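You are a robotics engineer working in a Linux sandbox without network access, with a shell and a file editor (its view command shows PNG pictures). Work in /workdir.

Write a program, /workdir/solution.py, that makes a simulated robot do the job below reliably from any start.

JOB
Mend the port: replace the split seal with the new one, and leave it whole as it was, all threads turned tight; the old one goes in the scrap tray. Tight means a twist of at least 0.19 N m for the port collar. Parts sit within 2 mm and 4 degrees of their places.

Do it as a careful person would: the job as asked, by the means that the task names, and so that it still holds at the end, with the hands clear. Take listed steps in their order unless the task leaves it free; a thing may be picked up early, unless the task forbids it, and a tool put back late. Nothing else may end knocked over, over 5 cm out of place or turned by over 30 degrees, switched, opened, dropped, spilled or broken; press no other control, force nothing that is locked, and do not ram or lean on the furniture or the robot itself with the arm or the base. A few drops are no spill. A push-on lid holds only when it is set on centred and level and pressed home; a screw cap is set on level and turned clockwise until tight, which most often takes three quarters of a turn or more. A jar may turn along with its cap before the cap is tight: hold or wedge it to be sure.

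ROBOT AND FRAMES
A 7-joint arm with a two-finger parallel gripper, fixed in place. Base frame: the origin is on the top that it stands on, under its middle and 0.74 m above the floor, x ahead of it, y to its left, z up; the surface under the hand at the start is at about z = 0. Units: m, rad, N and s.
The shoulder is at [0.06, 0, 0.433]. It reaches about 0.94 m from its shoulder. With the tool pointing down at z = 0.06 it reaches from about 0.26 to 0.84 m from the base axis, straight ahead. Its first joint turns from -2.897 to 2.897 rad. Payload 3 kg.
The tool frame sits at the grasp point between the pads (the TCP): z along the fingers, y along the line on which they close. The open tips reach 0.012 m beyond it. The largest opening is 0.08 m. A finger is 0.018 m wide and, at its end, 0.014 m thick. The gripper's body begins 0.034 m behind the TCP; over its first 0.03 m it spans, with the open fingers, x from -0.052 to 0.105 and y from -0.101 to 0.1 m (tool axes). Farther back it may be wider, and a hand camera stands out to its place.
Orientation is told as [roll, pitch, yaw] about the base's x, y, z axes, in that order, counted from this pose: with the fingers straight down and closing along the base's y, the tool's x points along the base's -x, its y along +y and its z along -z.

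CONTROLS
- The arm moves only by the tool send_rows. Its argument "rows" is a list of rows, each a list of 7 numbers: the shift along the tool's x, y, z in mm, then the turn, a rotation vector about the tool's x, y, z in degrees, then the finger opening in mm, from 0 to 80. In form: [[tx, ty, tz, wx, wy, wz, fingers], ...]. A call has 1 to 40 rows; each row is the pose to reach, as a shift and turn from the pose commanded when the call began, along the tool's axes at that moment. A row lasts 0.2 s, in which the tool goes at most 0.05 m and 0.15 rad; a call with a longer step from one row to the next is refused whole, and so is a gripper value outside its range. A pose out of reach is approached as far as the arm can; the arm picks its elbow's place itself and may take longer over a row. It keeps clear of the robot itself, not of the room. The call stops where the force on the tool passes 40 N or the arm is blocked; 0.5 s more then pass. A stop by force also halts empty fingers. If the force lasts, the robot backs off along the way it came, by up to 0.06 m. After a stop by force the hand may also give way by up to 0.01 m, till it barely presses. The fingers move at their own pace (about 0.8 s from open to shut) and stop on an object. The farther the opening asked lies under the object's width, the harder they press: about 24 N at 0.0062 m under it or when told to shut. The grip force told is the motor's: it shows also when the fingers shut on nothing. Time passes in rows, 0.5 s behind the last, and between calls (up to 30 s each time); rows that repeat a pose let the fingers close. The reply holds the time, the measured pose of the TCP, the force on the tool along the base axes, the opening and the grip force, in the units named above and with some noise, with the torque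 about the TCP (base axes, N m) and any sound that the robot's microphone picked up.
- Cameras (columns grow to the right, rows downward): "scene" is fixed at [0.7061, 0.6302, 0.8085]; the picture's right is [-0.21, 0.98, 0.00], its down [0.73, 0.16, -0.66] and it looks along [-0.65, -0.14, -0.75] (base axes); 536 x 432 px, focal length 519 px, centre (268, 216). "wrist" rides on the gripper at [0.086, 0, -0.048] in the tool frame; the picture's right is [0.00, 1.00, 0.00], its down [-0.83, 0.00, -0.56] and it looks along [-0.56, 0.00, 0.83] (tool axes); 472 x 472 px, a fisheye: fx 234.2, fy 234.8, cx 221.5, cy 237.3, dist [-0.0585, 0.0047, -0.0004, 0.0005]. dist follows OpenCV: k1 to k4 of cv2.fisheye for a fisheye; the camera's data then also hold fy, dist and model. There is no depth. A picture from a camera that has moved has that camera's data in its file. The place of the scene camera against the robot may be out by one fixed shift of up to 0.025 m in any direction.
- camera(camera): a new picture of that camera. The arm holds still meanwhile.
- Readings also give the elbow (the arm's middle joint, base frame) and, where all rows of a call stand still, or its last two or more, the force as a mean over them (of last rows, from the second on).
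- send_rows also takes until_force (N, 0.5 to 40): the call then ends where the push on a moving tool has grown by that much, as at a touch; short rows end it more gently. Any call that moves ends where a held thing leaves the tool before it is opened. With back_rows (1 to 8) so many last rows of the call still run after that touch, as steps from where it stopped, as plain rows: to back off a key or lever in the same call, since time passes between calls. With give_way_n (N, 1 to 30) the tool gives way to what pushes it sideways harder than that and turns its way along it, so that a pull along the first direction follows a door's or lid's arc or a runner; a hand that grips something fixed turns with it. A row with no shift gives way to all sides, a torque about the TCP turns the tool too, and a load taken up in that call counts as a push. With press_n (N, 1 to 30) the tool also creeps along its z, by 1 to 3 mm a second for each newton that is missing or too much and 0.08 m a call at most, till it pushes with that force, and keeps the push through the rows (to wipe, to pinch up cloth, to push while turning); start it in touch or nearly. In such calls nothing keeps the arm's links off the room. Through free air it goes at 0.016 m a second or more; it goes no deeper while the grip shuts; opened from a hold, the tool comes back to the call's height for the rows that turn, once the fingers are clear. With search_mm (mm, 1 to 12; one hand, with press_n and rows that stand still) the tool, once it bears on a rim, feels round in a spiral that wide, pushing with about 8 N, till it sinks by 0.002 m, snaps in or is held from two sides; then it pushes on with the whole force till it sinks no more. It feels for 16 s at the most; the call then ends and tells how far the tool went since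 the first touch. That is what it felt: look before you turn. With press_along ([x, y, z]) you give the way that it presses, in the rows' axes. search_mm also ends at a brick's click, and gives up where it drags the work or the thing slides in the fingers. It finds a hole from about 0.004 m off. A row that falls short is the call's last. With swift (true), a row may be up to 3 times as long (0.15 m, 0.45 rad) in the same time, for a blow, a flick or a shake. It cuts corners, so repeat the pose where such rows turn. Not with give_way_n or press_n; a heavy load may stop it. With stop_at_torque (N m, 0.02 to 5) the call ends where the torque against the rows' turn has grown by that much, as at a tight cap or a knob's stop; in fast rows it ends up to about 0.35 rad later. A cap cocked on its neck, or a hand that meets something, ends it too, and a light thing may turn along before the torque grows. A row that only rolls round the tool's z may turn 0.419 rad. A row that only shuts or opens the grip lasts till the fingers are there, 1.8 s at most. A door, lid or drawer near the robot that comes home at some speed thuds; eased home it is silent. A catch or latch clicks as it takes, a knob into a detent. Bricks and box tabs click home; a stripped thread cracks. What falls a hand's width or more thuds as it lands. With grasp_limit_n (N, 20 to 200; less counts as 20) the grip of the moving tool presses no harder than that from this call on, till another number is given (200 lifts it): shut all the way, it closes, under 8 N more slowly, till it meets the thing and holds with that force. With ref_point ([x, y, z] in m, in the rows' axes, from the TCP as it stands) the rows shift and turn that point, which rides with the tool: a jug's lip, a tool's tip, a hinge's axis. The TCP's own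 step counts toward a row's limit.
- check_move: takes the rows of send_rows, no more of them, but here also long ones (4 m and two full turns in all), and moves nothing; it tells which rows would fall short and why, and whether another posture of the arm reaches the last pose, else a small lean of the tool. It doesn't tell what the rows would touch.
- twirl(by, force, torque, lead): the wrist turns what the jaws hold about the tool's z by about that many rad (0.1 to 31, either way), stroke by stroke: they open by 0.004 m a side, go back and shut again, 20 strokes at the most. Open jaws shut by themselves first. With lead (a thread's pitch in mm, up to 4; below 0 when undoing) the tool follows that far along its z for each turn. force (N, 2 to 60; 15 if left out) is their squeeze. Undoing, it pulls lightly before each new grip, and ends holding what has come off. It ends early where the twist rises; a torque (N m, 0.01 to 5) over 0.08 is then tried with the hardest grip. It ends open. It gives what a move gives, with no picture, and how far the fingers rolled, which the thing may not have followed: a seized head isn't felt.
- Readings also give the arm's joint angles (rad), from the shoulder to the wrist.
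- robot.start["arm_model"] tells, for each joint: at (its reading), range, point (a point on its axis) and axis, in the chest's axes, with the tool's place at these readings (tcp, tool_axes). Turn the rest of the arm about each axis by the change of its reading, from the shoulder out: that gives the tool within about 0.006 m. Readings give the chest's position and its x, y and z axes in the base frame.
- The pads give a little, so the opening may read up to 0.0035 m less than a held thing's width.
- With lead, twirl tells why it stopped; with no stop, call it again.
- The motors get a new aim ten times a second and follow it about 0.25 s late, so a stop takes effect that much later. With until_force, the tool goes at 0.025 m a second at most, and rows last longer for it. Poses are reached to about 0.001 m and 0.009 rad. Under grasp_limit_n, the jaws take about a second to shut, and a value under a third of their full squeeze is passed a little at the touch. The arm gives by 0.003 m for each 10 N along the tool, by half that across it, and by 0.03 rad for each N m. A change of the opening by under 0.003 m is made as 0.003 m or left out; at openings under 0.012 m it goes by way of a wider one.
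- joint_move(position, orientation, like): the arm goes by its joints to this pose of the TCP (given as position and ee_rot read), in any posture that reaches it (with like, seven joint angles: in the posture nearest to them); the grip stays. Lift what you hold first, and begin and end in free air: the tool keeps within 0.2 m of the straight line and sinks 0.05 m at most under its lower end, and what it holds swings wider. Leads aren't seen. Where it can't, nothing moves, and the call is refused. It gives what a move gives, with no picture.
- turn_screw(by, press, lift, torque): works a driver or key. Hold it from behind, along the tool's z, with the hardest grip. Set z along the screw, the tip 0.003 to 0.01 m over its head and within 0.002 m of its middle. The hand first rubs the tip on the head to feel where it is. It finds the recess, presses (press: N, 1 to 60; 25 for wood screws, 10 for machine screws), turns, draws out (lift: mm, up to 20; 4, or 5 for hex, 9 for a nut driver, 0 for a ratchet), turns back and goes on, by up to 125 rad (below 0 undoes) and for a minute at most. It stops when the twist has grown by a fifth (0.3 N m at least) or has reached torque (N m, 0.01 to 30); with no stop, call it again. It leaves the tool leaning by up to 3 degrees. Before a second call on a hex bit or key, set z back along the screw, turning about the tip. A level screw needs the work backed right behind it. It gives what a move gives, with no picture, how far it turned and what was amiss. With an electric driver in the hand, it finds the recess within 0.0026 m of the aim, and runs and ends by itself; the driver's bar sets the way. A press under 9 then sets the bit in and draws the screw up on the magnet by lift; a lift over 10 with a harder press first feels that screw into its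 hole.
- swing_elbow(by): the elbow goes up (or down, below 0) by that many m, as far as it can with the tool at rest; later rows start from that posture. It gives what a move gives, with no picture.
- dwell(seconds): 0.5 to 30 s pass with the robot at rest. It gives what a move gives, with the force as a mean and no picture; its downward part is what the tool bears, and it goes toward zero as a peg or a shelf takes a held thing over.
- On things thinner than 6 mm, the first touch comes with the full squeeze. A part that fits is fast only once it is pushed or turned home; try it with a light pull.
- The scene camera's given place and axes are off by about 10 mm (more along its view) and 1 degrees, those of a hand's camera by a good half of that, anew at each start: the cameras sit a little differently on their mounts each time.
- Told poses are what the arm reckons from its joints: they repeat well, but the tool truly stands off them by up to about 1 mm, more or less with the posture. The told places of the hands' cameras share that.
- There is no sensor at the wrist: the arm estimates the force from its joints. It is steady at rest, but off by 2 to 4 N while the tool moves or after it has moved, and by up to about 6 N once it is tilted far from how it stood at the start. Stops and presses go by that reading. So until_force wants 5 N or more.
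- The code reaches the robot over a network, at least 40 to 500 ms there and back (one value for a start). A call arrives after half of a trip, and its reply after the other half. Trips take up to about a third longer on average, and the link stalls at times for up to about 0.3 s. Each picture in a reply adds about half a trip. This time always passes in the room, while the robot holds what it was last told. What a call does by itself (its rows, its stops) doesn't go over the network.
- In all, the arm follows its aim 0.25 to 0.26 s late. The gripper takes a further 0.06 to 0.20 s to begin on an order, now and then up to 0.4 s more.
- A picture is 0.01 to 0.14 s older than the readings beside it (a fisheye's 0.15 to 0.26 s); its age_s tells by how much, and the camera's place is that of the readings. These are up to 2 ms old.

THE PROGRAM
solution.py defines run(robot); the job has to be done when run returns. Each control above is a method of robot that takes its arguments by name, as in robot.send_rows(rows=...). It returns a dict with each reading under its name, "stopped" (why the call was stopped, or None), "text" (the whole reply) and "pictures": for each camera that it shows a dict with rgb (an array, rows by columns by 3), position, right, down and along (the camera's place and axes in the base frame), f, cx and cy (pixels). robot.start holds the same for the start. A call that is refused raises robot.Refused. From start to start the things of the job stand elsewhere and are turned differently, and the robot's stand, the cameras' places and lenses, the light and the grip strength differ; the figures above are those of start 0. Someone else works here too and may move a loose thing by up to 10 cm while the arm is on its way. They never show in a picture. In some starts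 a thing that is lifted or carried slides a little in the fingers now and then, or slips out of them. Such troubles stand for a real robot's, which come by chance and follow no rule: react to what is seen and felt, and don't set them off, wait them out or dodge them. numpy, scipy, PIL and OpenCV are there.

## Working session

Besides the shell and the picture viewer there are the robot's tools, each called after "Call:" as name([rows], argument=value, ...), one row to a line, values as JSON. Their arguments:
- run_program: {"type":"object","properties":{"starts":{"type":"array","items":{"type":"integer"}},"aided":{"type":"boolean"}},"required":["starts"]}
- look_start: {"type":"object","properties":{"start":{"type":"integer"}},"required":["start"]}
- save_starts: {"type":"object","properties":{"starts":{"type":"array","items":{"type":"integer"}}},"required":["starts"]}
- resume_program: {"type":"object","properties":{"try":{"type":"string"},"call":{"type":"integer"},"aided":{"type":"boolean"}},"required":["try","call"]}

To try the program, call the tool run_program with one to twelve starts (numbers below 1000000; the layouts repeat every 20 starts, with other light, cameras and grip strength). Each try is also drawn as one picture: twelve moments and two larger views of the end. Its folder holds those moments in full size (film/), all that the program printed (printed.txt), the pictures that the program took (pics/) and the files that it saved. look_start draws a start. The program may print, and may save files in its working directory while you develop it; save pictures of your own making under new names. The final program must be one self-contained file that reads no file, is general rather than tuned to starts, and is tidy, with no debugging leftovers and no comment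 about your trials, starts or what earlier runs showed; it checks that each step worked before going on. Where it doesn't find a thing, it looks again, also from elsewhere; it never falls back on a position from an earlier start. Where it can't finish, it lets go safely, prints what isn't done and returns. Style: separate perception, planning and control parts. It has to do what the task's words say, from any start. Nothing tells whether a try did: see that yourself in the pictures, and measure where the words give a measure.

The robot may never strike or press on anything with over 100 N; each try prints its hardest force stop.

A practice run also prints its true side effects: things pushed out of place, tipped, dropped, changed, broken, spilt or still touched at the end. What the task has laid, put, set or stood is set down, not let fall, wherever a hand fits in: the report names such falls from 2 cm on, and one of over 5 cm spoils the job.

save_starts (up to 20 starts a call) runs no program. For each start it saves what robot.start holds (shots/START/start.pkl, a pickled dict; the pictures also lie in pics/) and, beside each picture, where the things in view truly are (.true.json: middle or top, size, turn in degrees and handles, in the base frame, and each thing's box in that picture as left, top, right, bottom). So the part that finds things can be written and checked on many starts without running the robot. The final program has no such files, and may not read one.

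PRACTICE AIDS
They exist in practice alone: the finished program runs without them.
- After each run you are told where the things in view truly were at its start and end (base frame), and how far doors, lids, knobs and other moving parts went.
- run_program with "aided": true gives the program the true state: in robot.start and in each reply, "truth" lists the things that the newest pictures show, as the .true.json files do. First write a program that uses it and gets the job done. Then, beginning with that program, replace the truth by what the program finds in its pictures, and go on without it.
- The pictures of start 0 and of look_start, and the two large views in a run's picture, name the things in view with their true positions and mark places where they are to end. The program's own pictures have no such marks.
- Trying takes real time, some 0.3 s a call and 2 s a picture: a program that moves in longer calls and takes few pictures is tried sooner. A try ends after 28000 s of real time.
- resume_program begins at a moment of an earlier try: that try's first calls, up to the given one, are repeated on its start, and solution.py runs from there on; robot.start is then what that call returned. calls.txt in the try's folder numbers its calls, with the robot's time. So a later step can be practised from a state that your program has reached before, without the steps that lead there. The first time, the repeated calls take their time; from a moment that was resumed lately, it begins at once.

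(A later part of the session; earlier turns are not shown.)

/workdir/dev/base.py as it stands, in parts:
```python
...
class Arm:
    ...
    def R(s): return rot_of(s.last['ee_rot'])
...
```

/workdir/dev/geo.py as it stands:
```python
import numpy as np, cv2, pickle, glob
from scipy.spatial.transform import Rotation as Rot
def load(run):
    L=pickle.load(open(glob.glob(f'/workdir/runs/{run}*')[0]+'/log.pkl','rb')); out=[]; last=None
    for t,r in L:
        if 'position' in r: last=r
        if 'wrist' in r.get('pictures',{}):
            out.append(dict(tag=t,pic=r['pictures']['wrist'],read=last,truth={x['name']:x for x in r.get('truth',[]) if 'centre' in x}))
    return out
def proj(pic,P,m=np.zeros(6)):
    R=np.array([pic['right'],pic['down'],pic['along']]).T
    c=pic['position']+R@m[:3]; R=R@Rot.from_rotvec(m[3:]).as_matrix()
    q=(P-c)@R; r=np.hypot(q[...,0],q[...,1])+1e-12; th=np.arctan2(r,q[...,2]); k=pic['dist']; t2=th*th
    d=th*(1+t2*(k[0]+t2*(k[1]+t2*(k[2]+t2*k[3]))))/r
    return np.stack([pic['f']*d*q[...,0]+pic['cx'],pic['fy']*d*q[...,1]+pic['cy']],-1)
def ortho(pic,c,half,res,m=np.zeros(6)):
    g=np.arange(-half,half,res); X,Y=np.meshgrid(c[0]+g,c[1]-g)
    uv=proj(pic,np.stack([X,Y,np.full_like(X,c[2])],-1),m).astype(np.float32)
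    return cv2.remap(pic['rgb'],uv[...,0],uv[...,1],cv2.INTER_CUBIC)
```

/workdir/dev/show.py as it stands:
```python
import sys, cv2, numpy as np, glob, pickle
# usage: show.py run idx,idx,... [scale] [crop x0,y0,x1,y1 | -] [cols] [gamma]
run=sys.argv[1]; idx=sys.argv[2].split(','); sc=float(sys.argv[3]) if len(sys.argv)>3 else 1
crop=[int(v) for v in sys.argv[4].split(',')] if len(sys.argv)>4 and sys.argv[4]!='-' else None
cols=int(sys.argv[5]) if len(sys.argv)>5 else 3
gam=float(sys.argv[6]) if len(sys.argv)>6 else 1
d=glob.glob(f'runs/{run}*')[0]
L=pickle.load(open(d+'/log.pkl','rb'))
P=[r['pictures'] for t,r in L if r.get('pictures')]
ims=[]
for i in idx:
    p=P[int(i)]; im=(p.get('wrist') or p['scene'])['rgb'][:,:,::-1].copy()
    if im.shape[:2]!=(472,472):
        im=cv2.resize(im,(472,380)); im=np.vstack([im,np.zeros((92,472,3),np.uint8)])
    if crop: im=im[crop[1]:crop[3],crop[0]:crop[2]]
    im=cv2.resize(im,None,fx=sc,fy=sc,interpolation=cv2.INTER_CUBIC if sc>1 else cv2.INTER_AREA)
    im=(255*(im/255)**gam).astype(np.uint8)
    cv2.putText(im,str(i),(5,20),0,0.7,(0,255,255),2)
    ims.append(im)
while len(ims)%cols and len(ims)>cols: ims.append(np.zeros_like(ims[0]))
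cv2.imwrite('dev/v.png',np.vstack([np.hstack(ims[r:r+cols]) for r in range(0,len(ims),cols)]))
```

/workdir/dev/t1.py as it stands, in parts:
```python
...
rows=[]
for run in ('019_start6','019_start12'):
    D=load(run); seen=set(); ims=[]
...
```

View /workdir/start0/pics/000_scene.png

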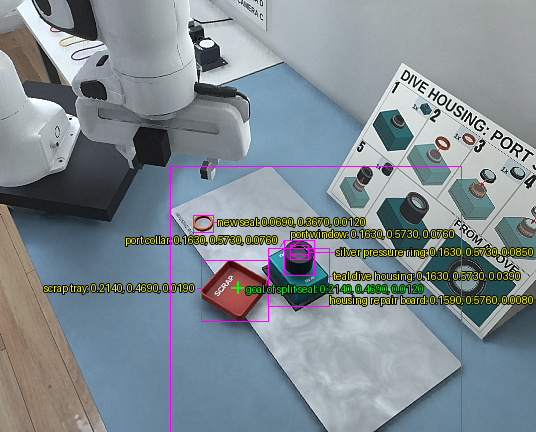

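View /workdir/dev/m_scene0.png

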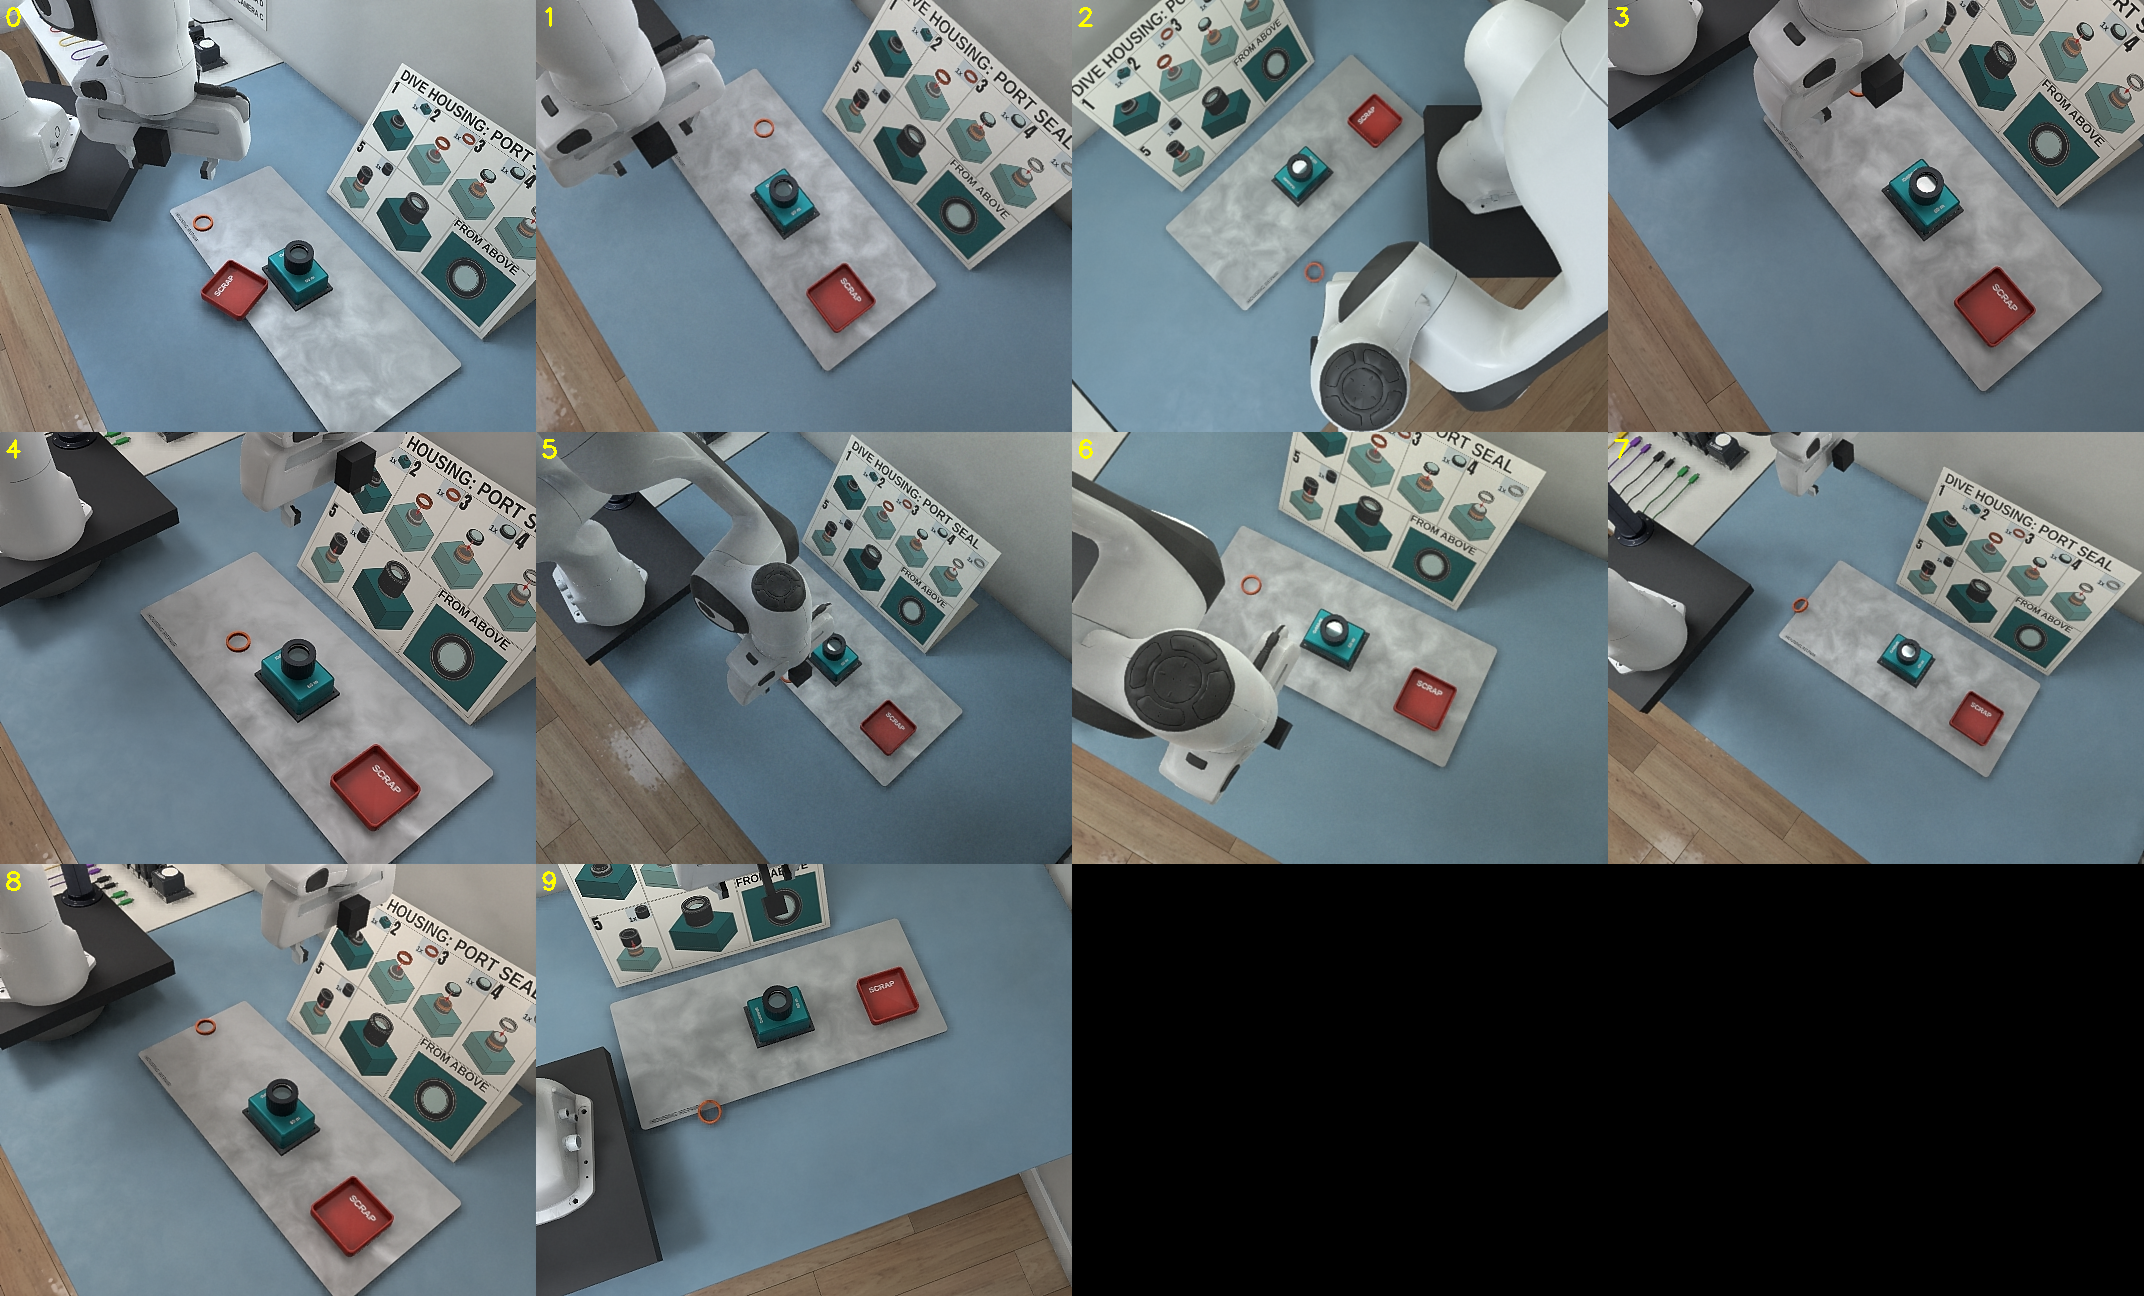

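View /workdir/dev/m_scene1.png

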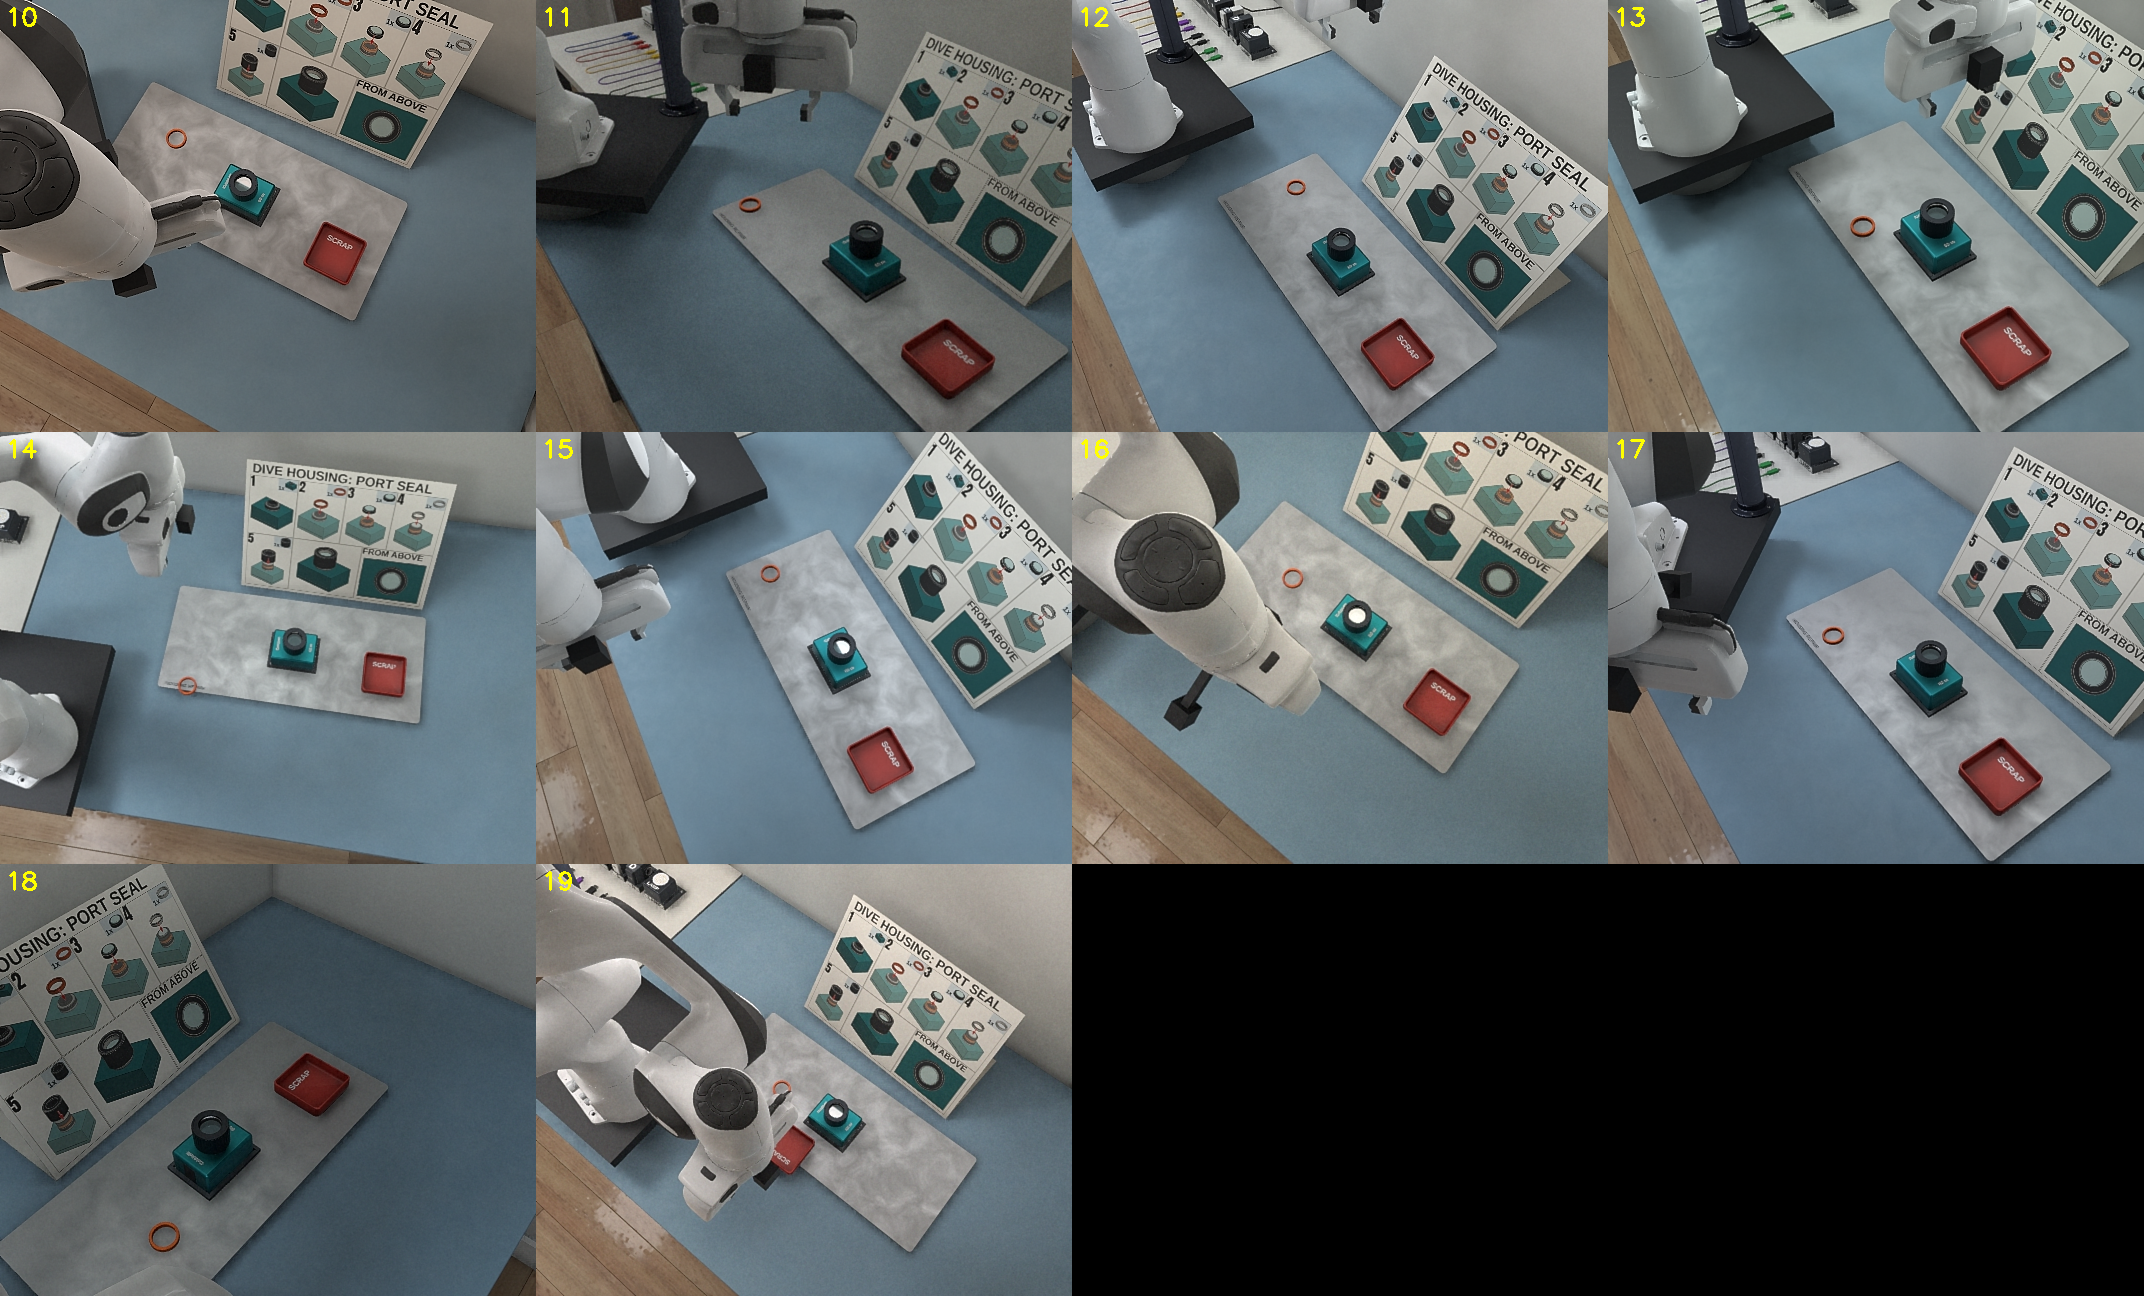

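```bash
cd /workdir; python3 - <<'E'
import pickle,json,glob,numpy as np
for s in range(20):
    st=pickle.load(open(f'shots/{s}/start.pkl','rb'))
    T={}
    for f in glob.glob(f'shots/{s}/pics/*.true.json'):
        j=json.load(open(f))
        j=j if isinstance(j,list) else j.get('things',j)
        for t in j:
            if 'centre' in t: T[t['name']]=t
    h=T['teal dive housing']; b=T['housing repair board']; y=np.radians(b['yaw']); R=np.array([[np.cos(y),np.sin(y)],[-np.sin(y),np.cos(y)]])
    rel=lambda n: np.round(R@(np.array(T[n]['centre'][:2])-h['centre'][:2]),3) if n in T else None
    print(s,'tcp',np.round(st['position'],2),'H',h['centre'][:2],'hy',h['yaw'],'by',b['yaw'],'seal',rel('new seal'),T.get('new seal',{}).get('centre'),T.get('new seal',{}).get('tilt'),'tray',rel('scrap tray'),T['scrap tray']['yaw'],'leaf',rel('housing port leaflet'), 'cam',np.round(st['pictures']['scene']['position'],2))
print(T.keys()); print(st.keys()); print(st['arm_model'])
E
```

```text
0 tcp [0.26 0.41 0.35] H [0.163, 0.573] hy 45.0 by 45.0 seal [-0.212 -0.079] [0.069, 0.367, 0.012] 0 tray [-0.037 -0.11 ] 157.0 leaf None cam [0.71 0.63 0.81]
1 tcp [0.48 0.04 0.37] H [0.52, 0.19] hy 0.0 by 0.0 seal [-0.155  0.061] [0.365, 0.251, 0.012] 0 tray [ 0.2   -0.025] 0.0 leaf None cam [0.8  0.01 0.9 ]Traceback (most recent call last):
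  File "<stdin>", line 12, in <module>
KeyError: 'scrap tray'
```

```bash
cd /workdir; python3 - <<'E'
import pickle,json,glob,numpy as np
for s in range(20):
    st=pickle.load(open(f'shots/{s}/start.pkl','rb'))
    T={}
    for f in glob.glob(f'shots/{s}/pics/*.true.json'):
        j=json.load(open(f))
        j=j if isinstance(j,list) else j.get('things',j)
        for t in j:
            if 'centre' in t: T[t['name']]=t
    h=T['teal dive housing']; b=T['housing repair board']; y=np.radians(b['yaw']); R=np.array([[np.cos(y),np.sin(y)],[-np.sin(y),np.cos(y)]])
    rel=lambda n: np.round(R@(np.array(T[n]['centre'][:2])-h['centre'][:2]),3) if n in T else None
    print(s,'tcp',np.round(st['position'],2),'H',h['centre'][:2],'hy',h['yaw'],'by',b['yaw'],'seal',rel('new seal'),T.get('new seal',{}).get('centre'),T.get('new seal',{}).get('tilt'),'tray',rel('scrap tray'),T.get('scrap tray',{}).get('yaw'),'leaf',rel('housing port leaflet'), 'cam',np.round(st['pictures']['scene']['position'],2))
print(T.keys()); print(st.keys()); print(st['arm_model']); print(T['housing port leaflet'] if 'housing port leaflet' in T else None)
E
ls pics start0 start0/pics
```

```text
0 tcp [0.26 0.41 0.35] H [0.163, 0.573] hy 45.0 by 45.0 seal [-0.212 -0.079] [0.069, 0.367, 0.012] 0 tray [-0.037 -0.11 ] 157.0 leaf None cam [0.71 0.63 0.81]
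1 tcp [0.48 0.04 0.37] H [0.52, 0.19] hy 0.0 by 0.0 seal [-0.155  0.061] [0.365, 0.251, 0.012] 0 tray [ 0.2   -0.025] 0.0 leaf None cam [0.8  0.01 0.9 ]
2 tcp [0.31 0.31 0.27] H [0.403, -0.007] hy -135.0 by -135.0 seal [-0.127 -0.164] [0.377, 0.199, 0.004] 0 tray None None leaf None cam [0.35 0.24 0.95]
3 tcp [0.46 0.12 0.36] H [0.52, 0.19] hy 0.0 by 0.0 seal [-0.229  0.047] [0.291, 0.237, 0.012] 0 tray [ 0.2   -0.025] 0.0 leaf [-0.062  0.271] cam [ 0.72 -0.07  0.89]
4 tcp [0.52 0.22 0.35] H [0.52, 0.19] hy 0.0 by 0.0 seal [-0.123 -0.024] [0.397, 0.166, 0.012] 0 tray [ 0.2   -0.025] 0.0 leaf [0.003 0.261] cam [ 0.91 -0.16  0.78]
5 tcp [0.52 0.11 0.32] H [0.47, 0.29] hy 0.0 by 0.0 seal [-0.038 -0.099] [0.432, 0.191, 0.012] 0 tray [ 0.2   -0.025] 0.0 leaf None cam [ 0.81 -0.11  1.24]
6 tcp [0.52 0.04 0.28] H [0.52, 0.24] hy 0.0 by 0.0 seal [-0.199  0.023] [0.321, 0.263, 0.012] 0 tray [ 0.2   -0.025] 0.0 leaf None cam [0.64 0.02 0.91]
7 tcp [0.23 0.43 0.31] H [0.52, 0.29] hy 0.0 by 0.0 seal [-0.288 -0.028] [0.232, 0.262, 0.011] 23 tray None None leaf [0.078 0.252] cam [0.62 0.03 0.94]
8 tcp [0.48 0.29 0.3 ] H [0.52, 0.19] hy 0.0 by 0.0 seal [-0.263  0.02 ] [0.257, 0.21, 0.012] 0 tray [ 0.2   -0.025] 0.0 leaf [0.016 0.266] cam [ 0.91 -0.14  0.75]
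9 tcp [ 0.23 -0.42  0.29] H [0.14, -0.42] hy -90.0 by -90.0 seal [-0.167 -0.125] [0.015, -0.253, 0.01] 20 tray [ 0.2   -0.025] -90.0 leaf [-0.054  0.253] cam [-0.25 -0.33  0.93]
10 tcp [0.29 0.29 0.36] H [0.163, 0.431] hy 45.0 by 45.0 seal [-0.176  0.042] [0.009, 0.336, 0.012] 0 tray [ 0.2   -0.025] 45.0 leaf None cam [0.43 0.41 0.91]
11 tcp [0.2  0.44 0.3 ] H [0.163, 0.573] hy 45.0 by 45.0 seal [-0.255 -0.055] [0.022, 0.354, 0.012] 0 tray [ 0.2   -0.025] 45.0 leaf [-0.011  0.254] cam [0.82 0.59 0.62]
12 tcp [0.33 0.34 0.36] H [0.52, 0.19] hy 0.0 by 0.0 seal [-0.214  0.033] [0.306, 0.223, 0.012] 0 tray None None leaf [0.056 0.254] cam [ 0.9  -0.11  0.78]
13 tcp [0.4  0.27 0.28] H [0.42, 0.24] hy 0.0 by 0.0 seal [-0.092 -0.076] [0.328, 0.164, 0.012] 0 tray [ 0.2   -0.025] 0.0 leaf [-0.017  0.267] cam [ 0.88 -0.13  0.77]
14 tcp [0.29 0.33 0.37] H [0.52, 0.29] hy 0.0 by 0.0 seal [-0.218 -0.111] [0.302, 0.179, 0.012] 0 tray None None leaf None cam [ 0.55 -0.19  1.26]
pics:

start0:
pics

start0/pics:
000_scene.json
000_scene.png
000_wrist.json
000_wrist.pngTraceback (most recent call last):
  File "<stdin>", line 10, in <module>
KeyError: 'housing repair board'
```

```bash
cd /workdir; python3 - <<'E'
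import sys; sys.path.insert(0,'dev')
from geo import *
for run in ('019_start12',):
    L=load(run)
    for i,d in enumerate(L): print(i,d['tag'],np.round(d['read']['position'],3),round(d['read']['ee_rot'][2],2),round(d['read']['finger_gap']*1000,1))
E
python3 dev/show.py 019_start12 0,1,3,4,5,6,7,8,12,13,14,15 1 - 4
```

```text
0 start [0.326 0.34  0.362] -0.0 80.0
1 survey [0.606 0.19  0.36 ] -0.0 80.0
2 cal [0.606 0.19  0.22 ] -0.0 80.0
3 cal [0.551 0.11  0.135] -1.2 80.0
4 cal [0.52  0.19  0.125] -1.2 80.0
5 cal [0.606 0.191 0.135] 0.0 80.0
6 cal [0.52  0.19  0.125] 0.0 80.0
7 cal [0.52  0.276 0.135] 1.57 80.0
8 cal [0.52  0.19  0.125] 1.57 80.0
9 cal [0.434 0.19  0.135] 3.14 80.0
10 cal [0.52  0.19  0.125] 3.14 80.0
11 pre:port collar [0.52  0.19  0.085] 0.0 65.0
12 held:port collar [0.52  0.191 0.136] 0.0 50.9
13 held:port collar [0.64  0.251 0.05 ] 0.0 50.9
14 near:port collar [0.64  0.25  0.065] 0.0 65.0
15 over:port collar [0.726 0.251 0.135] 0.0 65.0
16 stack:silver pressure ring [0.606 0.19  0.135] 0.0 65.0
17 stack:silver pressure ring [0.52  0.19  0.126] 0.0 54.9
18 grip:silver pressure ring [0.52  0.19  0.094] 0.0 39.0
19 held:silver pressure ring [0.52  0.19  0.136] 0.0 39.0
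20 held:silver pressure ring [0.38  0.105 0.05 ] 0.0 39.0
21 near:silver pressure ring [0.38  0.105 0.064] 0.0 54.9
22 over:silver pressure ring [0.466 0.105 0.135] -0.0 54.9
23 stack:port window [0.606 0.19  0.134] 0.0 54.9
24 stack:port window [0.52  0.19  0.125] 0.0 54.9
25 grip:port window [0.52  0.19  0.085] 0.0 39.3
26 held:port window [0.52  0.19  0.135] 0.0 39.3
27 held:port window [0.64  0.104 0.05 ] 0.0 39.3
28 near:port window [0.64  0.104 0.065] 0.0 55.5
29 over:port window [0.726 0.106 0.134] 0.0 55.5
30 stack:split seal [0.606 0.19  0.135] 0.0 55.5
31 stack:split seal [0.52  0.207 0.11 ] 0.0 20.3
32 grip:split seal [0.52  0.207 0.081] -0.0 4.9
33 held:split seal [0.52  0.207 0.115] -0.0 4.7
34 held:split seal [0.72  0.183 0.045] -0.0 4.7
35 near:split seal [0.72  0.182 0.06 ] -0.0 13.9
36 over:split seal [0.72  0.251 0.135] 1.57 13.9
37 stack:spigot [0.606 0.19  0.135] 0.0 13.9
38 stack:spigot [0.52  0.191 0.11 ] 0.0 13.9
39 over:new seal [0.392 0.223 0.135] 0.0 13.9
40 near:new seal [0.306 0.24  0.056] 0.0 13.9
41 grip:new seal [0.306 0.24  0.025] 0.0 5.1
42 held:new seal [0.306 0.24  0.115] 0.0 5.1
43 held:new seal [0.52  0.207 0.115] 0.0 5.1
44 held:new seal [0.52  0.208 0.09 ] 0.0 5.1
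45 stack:new seal [0.52  0.207 0.11 ] 0.0 14.1
46 stack:new seal [0.52  0.19  0.112] 0.0 26.0
47 stack:new seal [0.606 0.19  0.136] 0.0 26.0
48 over:port window [0.726 0.105 0.136] 0.0 55.1
49 near:port window [0.64  0.104 0.065] 0.0 55.1
50 grip:port window [0.641 0.104 0.024] 0.0 39.3
51 held:port window [0.641 0.104 0.135] 0.0 39.3
52 held:port window [0.606 0.19  0.135] 0.0 39.3
53 held:port window [0.52  0.189 0.135] 0.0 39.3
54 held:port window [0.52  0.19  0.094] 0.0 39.3
55 stack:port window [0.52  0.19  0.125] 0.0 55.3
56 over:silver pressure ring [0.466 0.105 0.135] 0.0 55.3
57 near:silver pressure ring [0.38  0.105 0.065] 0.0 55.3
58 grip:silver pressure ring [0.38  0.105 0.022] 0.0 38.8
59 held:silver pressure ring [0.381 0.105 0.135] 0.0 38.8
60 held:silver pressure ring [0.606 0.19  0.135] 0.0 38.8
61 held:silver pressure ring [0.52  0.19  0.135] 0.0 38.8
62 held:silver pressure ring [0.521 0.19  0.102] 0.0 38.8
63 stack:silver pressure ring [0.52  0.19  0.124] 0.0 54.7
64 over:port collar [0.726 0.25  0.134] 0.0 64.8
65 near:port collar [0.64  0.25  0.064] 0.0 64.8
66 grip:port collar [0.64  0.25  0.035] 0.0 50.9
67 held:port collar [0.64  0.25  0.134] 0.0 50.9
68 held:port collar [0.606 0.191 0.134] 0.0 50.9
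69 held:port collar [0.52  0.19  0.135] 0.0 50.9
70 held:port collar [0.52  0.19  0.122] 0.0 50.9
71 done [0.52  0.19  0.125] 3.06 65.0
72 done [0.607 0.191 0.299] 0.01 65.0
```

View /workdir/dev/v.png

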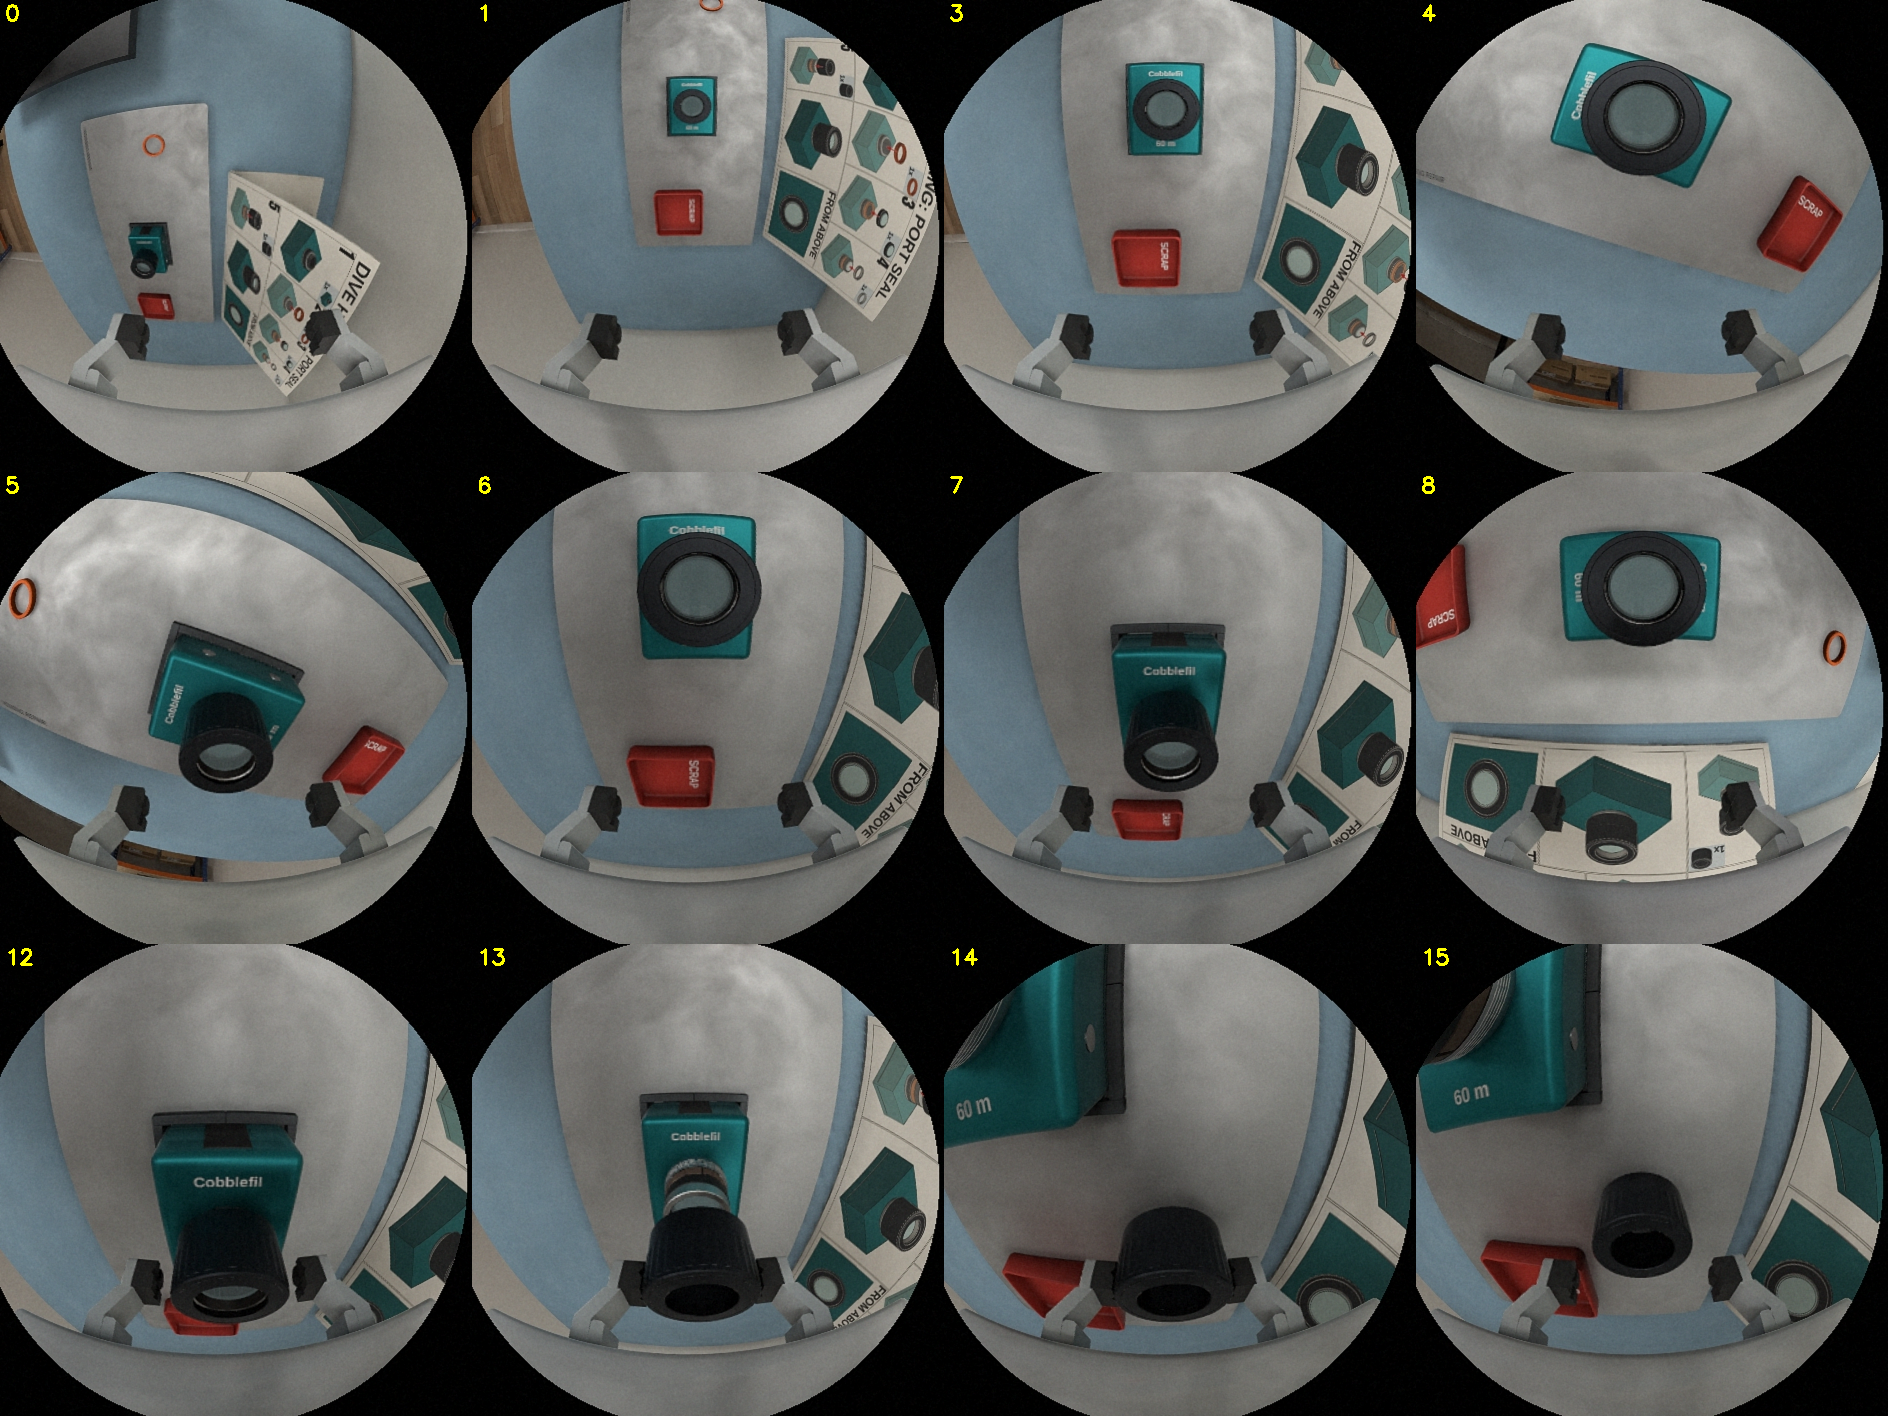

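```bash
cd /workdir; cat > dev/t2.py <<'E'
import sys; sys.path.insert(0,'dev')
from geo import *
out=[]
for run in ('019_start12','019_start6'):
    L=load(run); row=[]
    for i,z in ((5,.093),(16,.089),(23,.083),(30,.072),(37,.069),(47,.072),(15,.043),(22,.016),(29,.022),(39,.016),(36,.02)):
        d=L[i]; c=np.array(d['pic']['position']); c[2]=z
        im=ortho(d['pic'],c,0.04,0.00025)[:,:,::-1].copy(); im=(255*(im/255)**0.7).astype(np.uint8)
        cv2.putText(im,d['tag'],(5,20),0,0.6,(0,255,255),2); row.append(im)
    row.append(np.zeros_like(im))
    out+= [np.hstack(row[:6]),np.hstack(row[6:])]
cv2.imwrite('dev/v.png',np.vstack(out))
E
python3 dev/t2.py
```

```text
(no output)
```

View /workdir/dev/v.png

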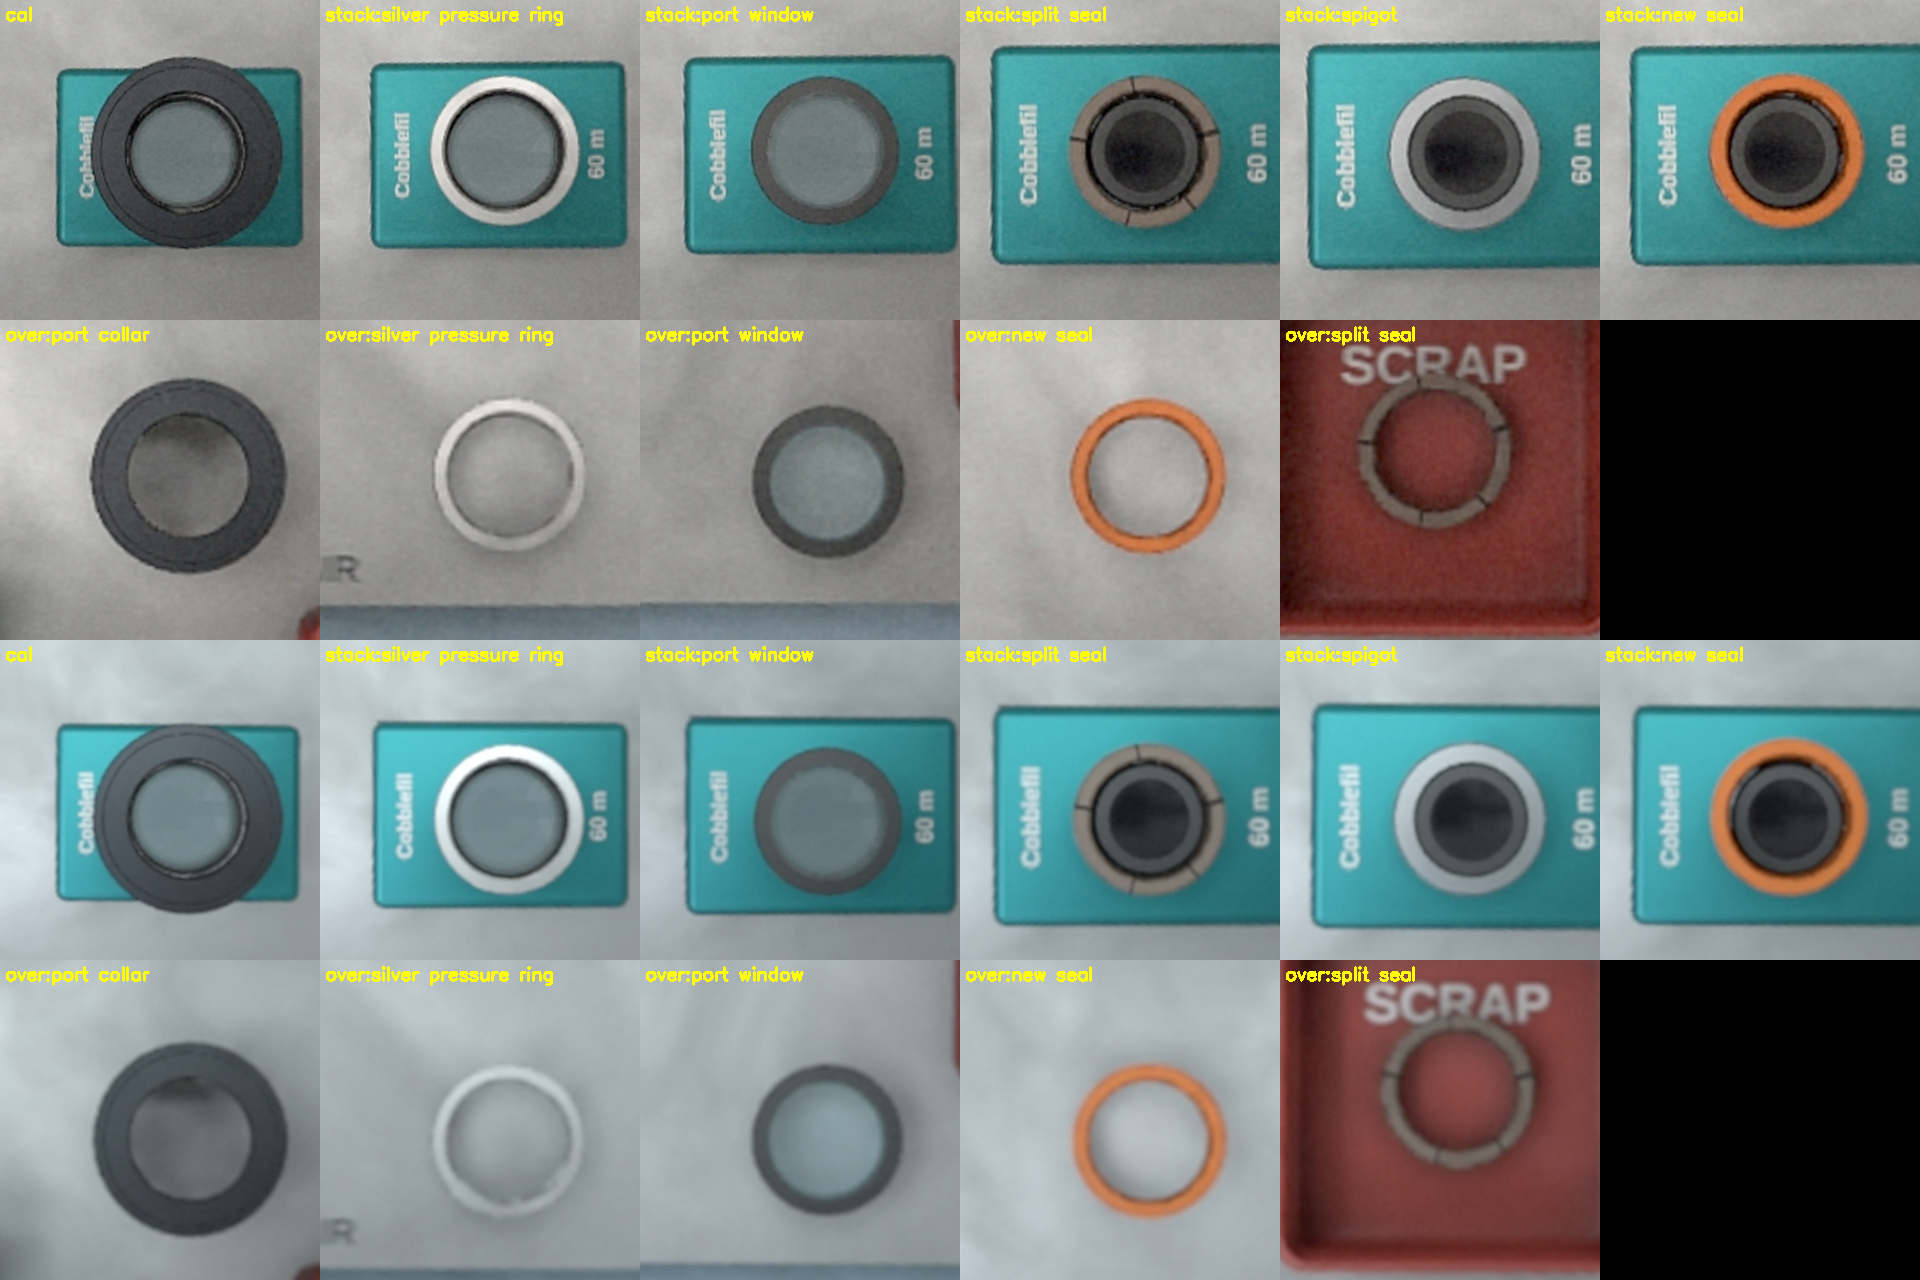

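```bash
cd /workdir; cat > dev/t3.py <<'E'
import sys; sys.path.insert(0,'dev')
from geo import *
out=[]
for run in ('019_start12','019_start6'):
    L=load(run); row=[]
    for i in (67,69,70,59,61,62,51,53,54,42,43,44):
        d=L[i]
        im=cv2.resize(d['pic']['rgb'][215:395,120:320,::-1],None,fx=1.6,fy=1.6,interpolation=cv2.INTER_CUBIC); im=(255*(im/255)**0.7).astype(np.uint8)
        cv2.putText(im,d['tag'],(5,20),0,0.6,(0,255,255),2); row.append(im)
    out+= [np.hstack(row[:6]),np.hstack(row[6:])]
cv2.imwrite('dev/v.png',np.vstack(out))
E
python3 dev/t3.py
```

```text
(no output)
```

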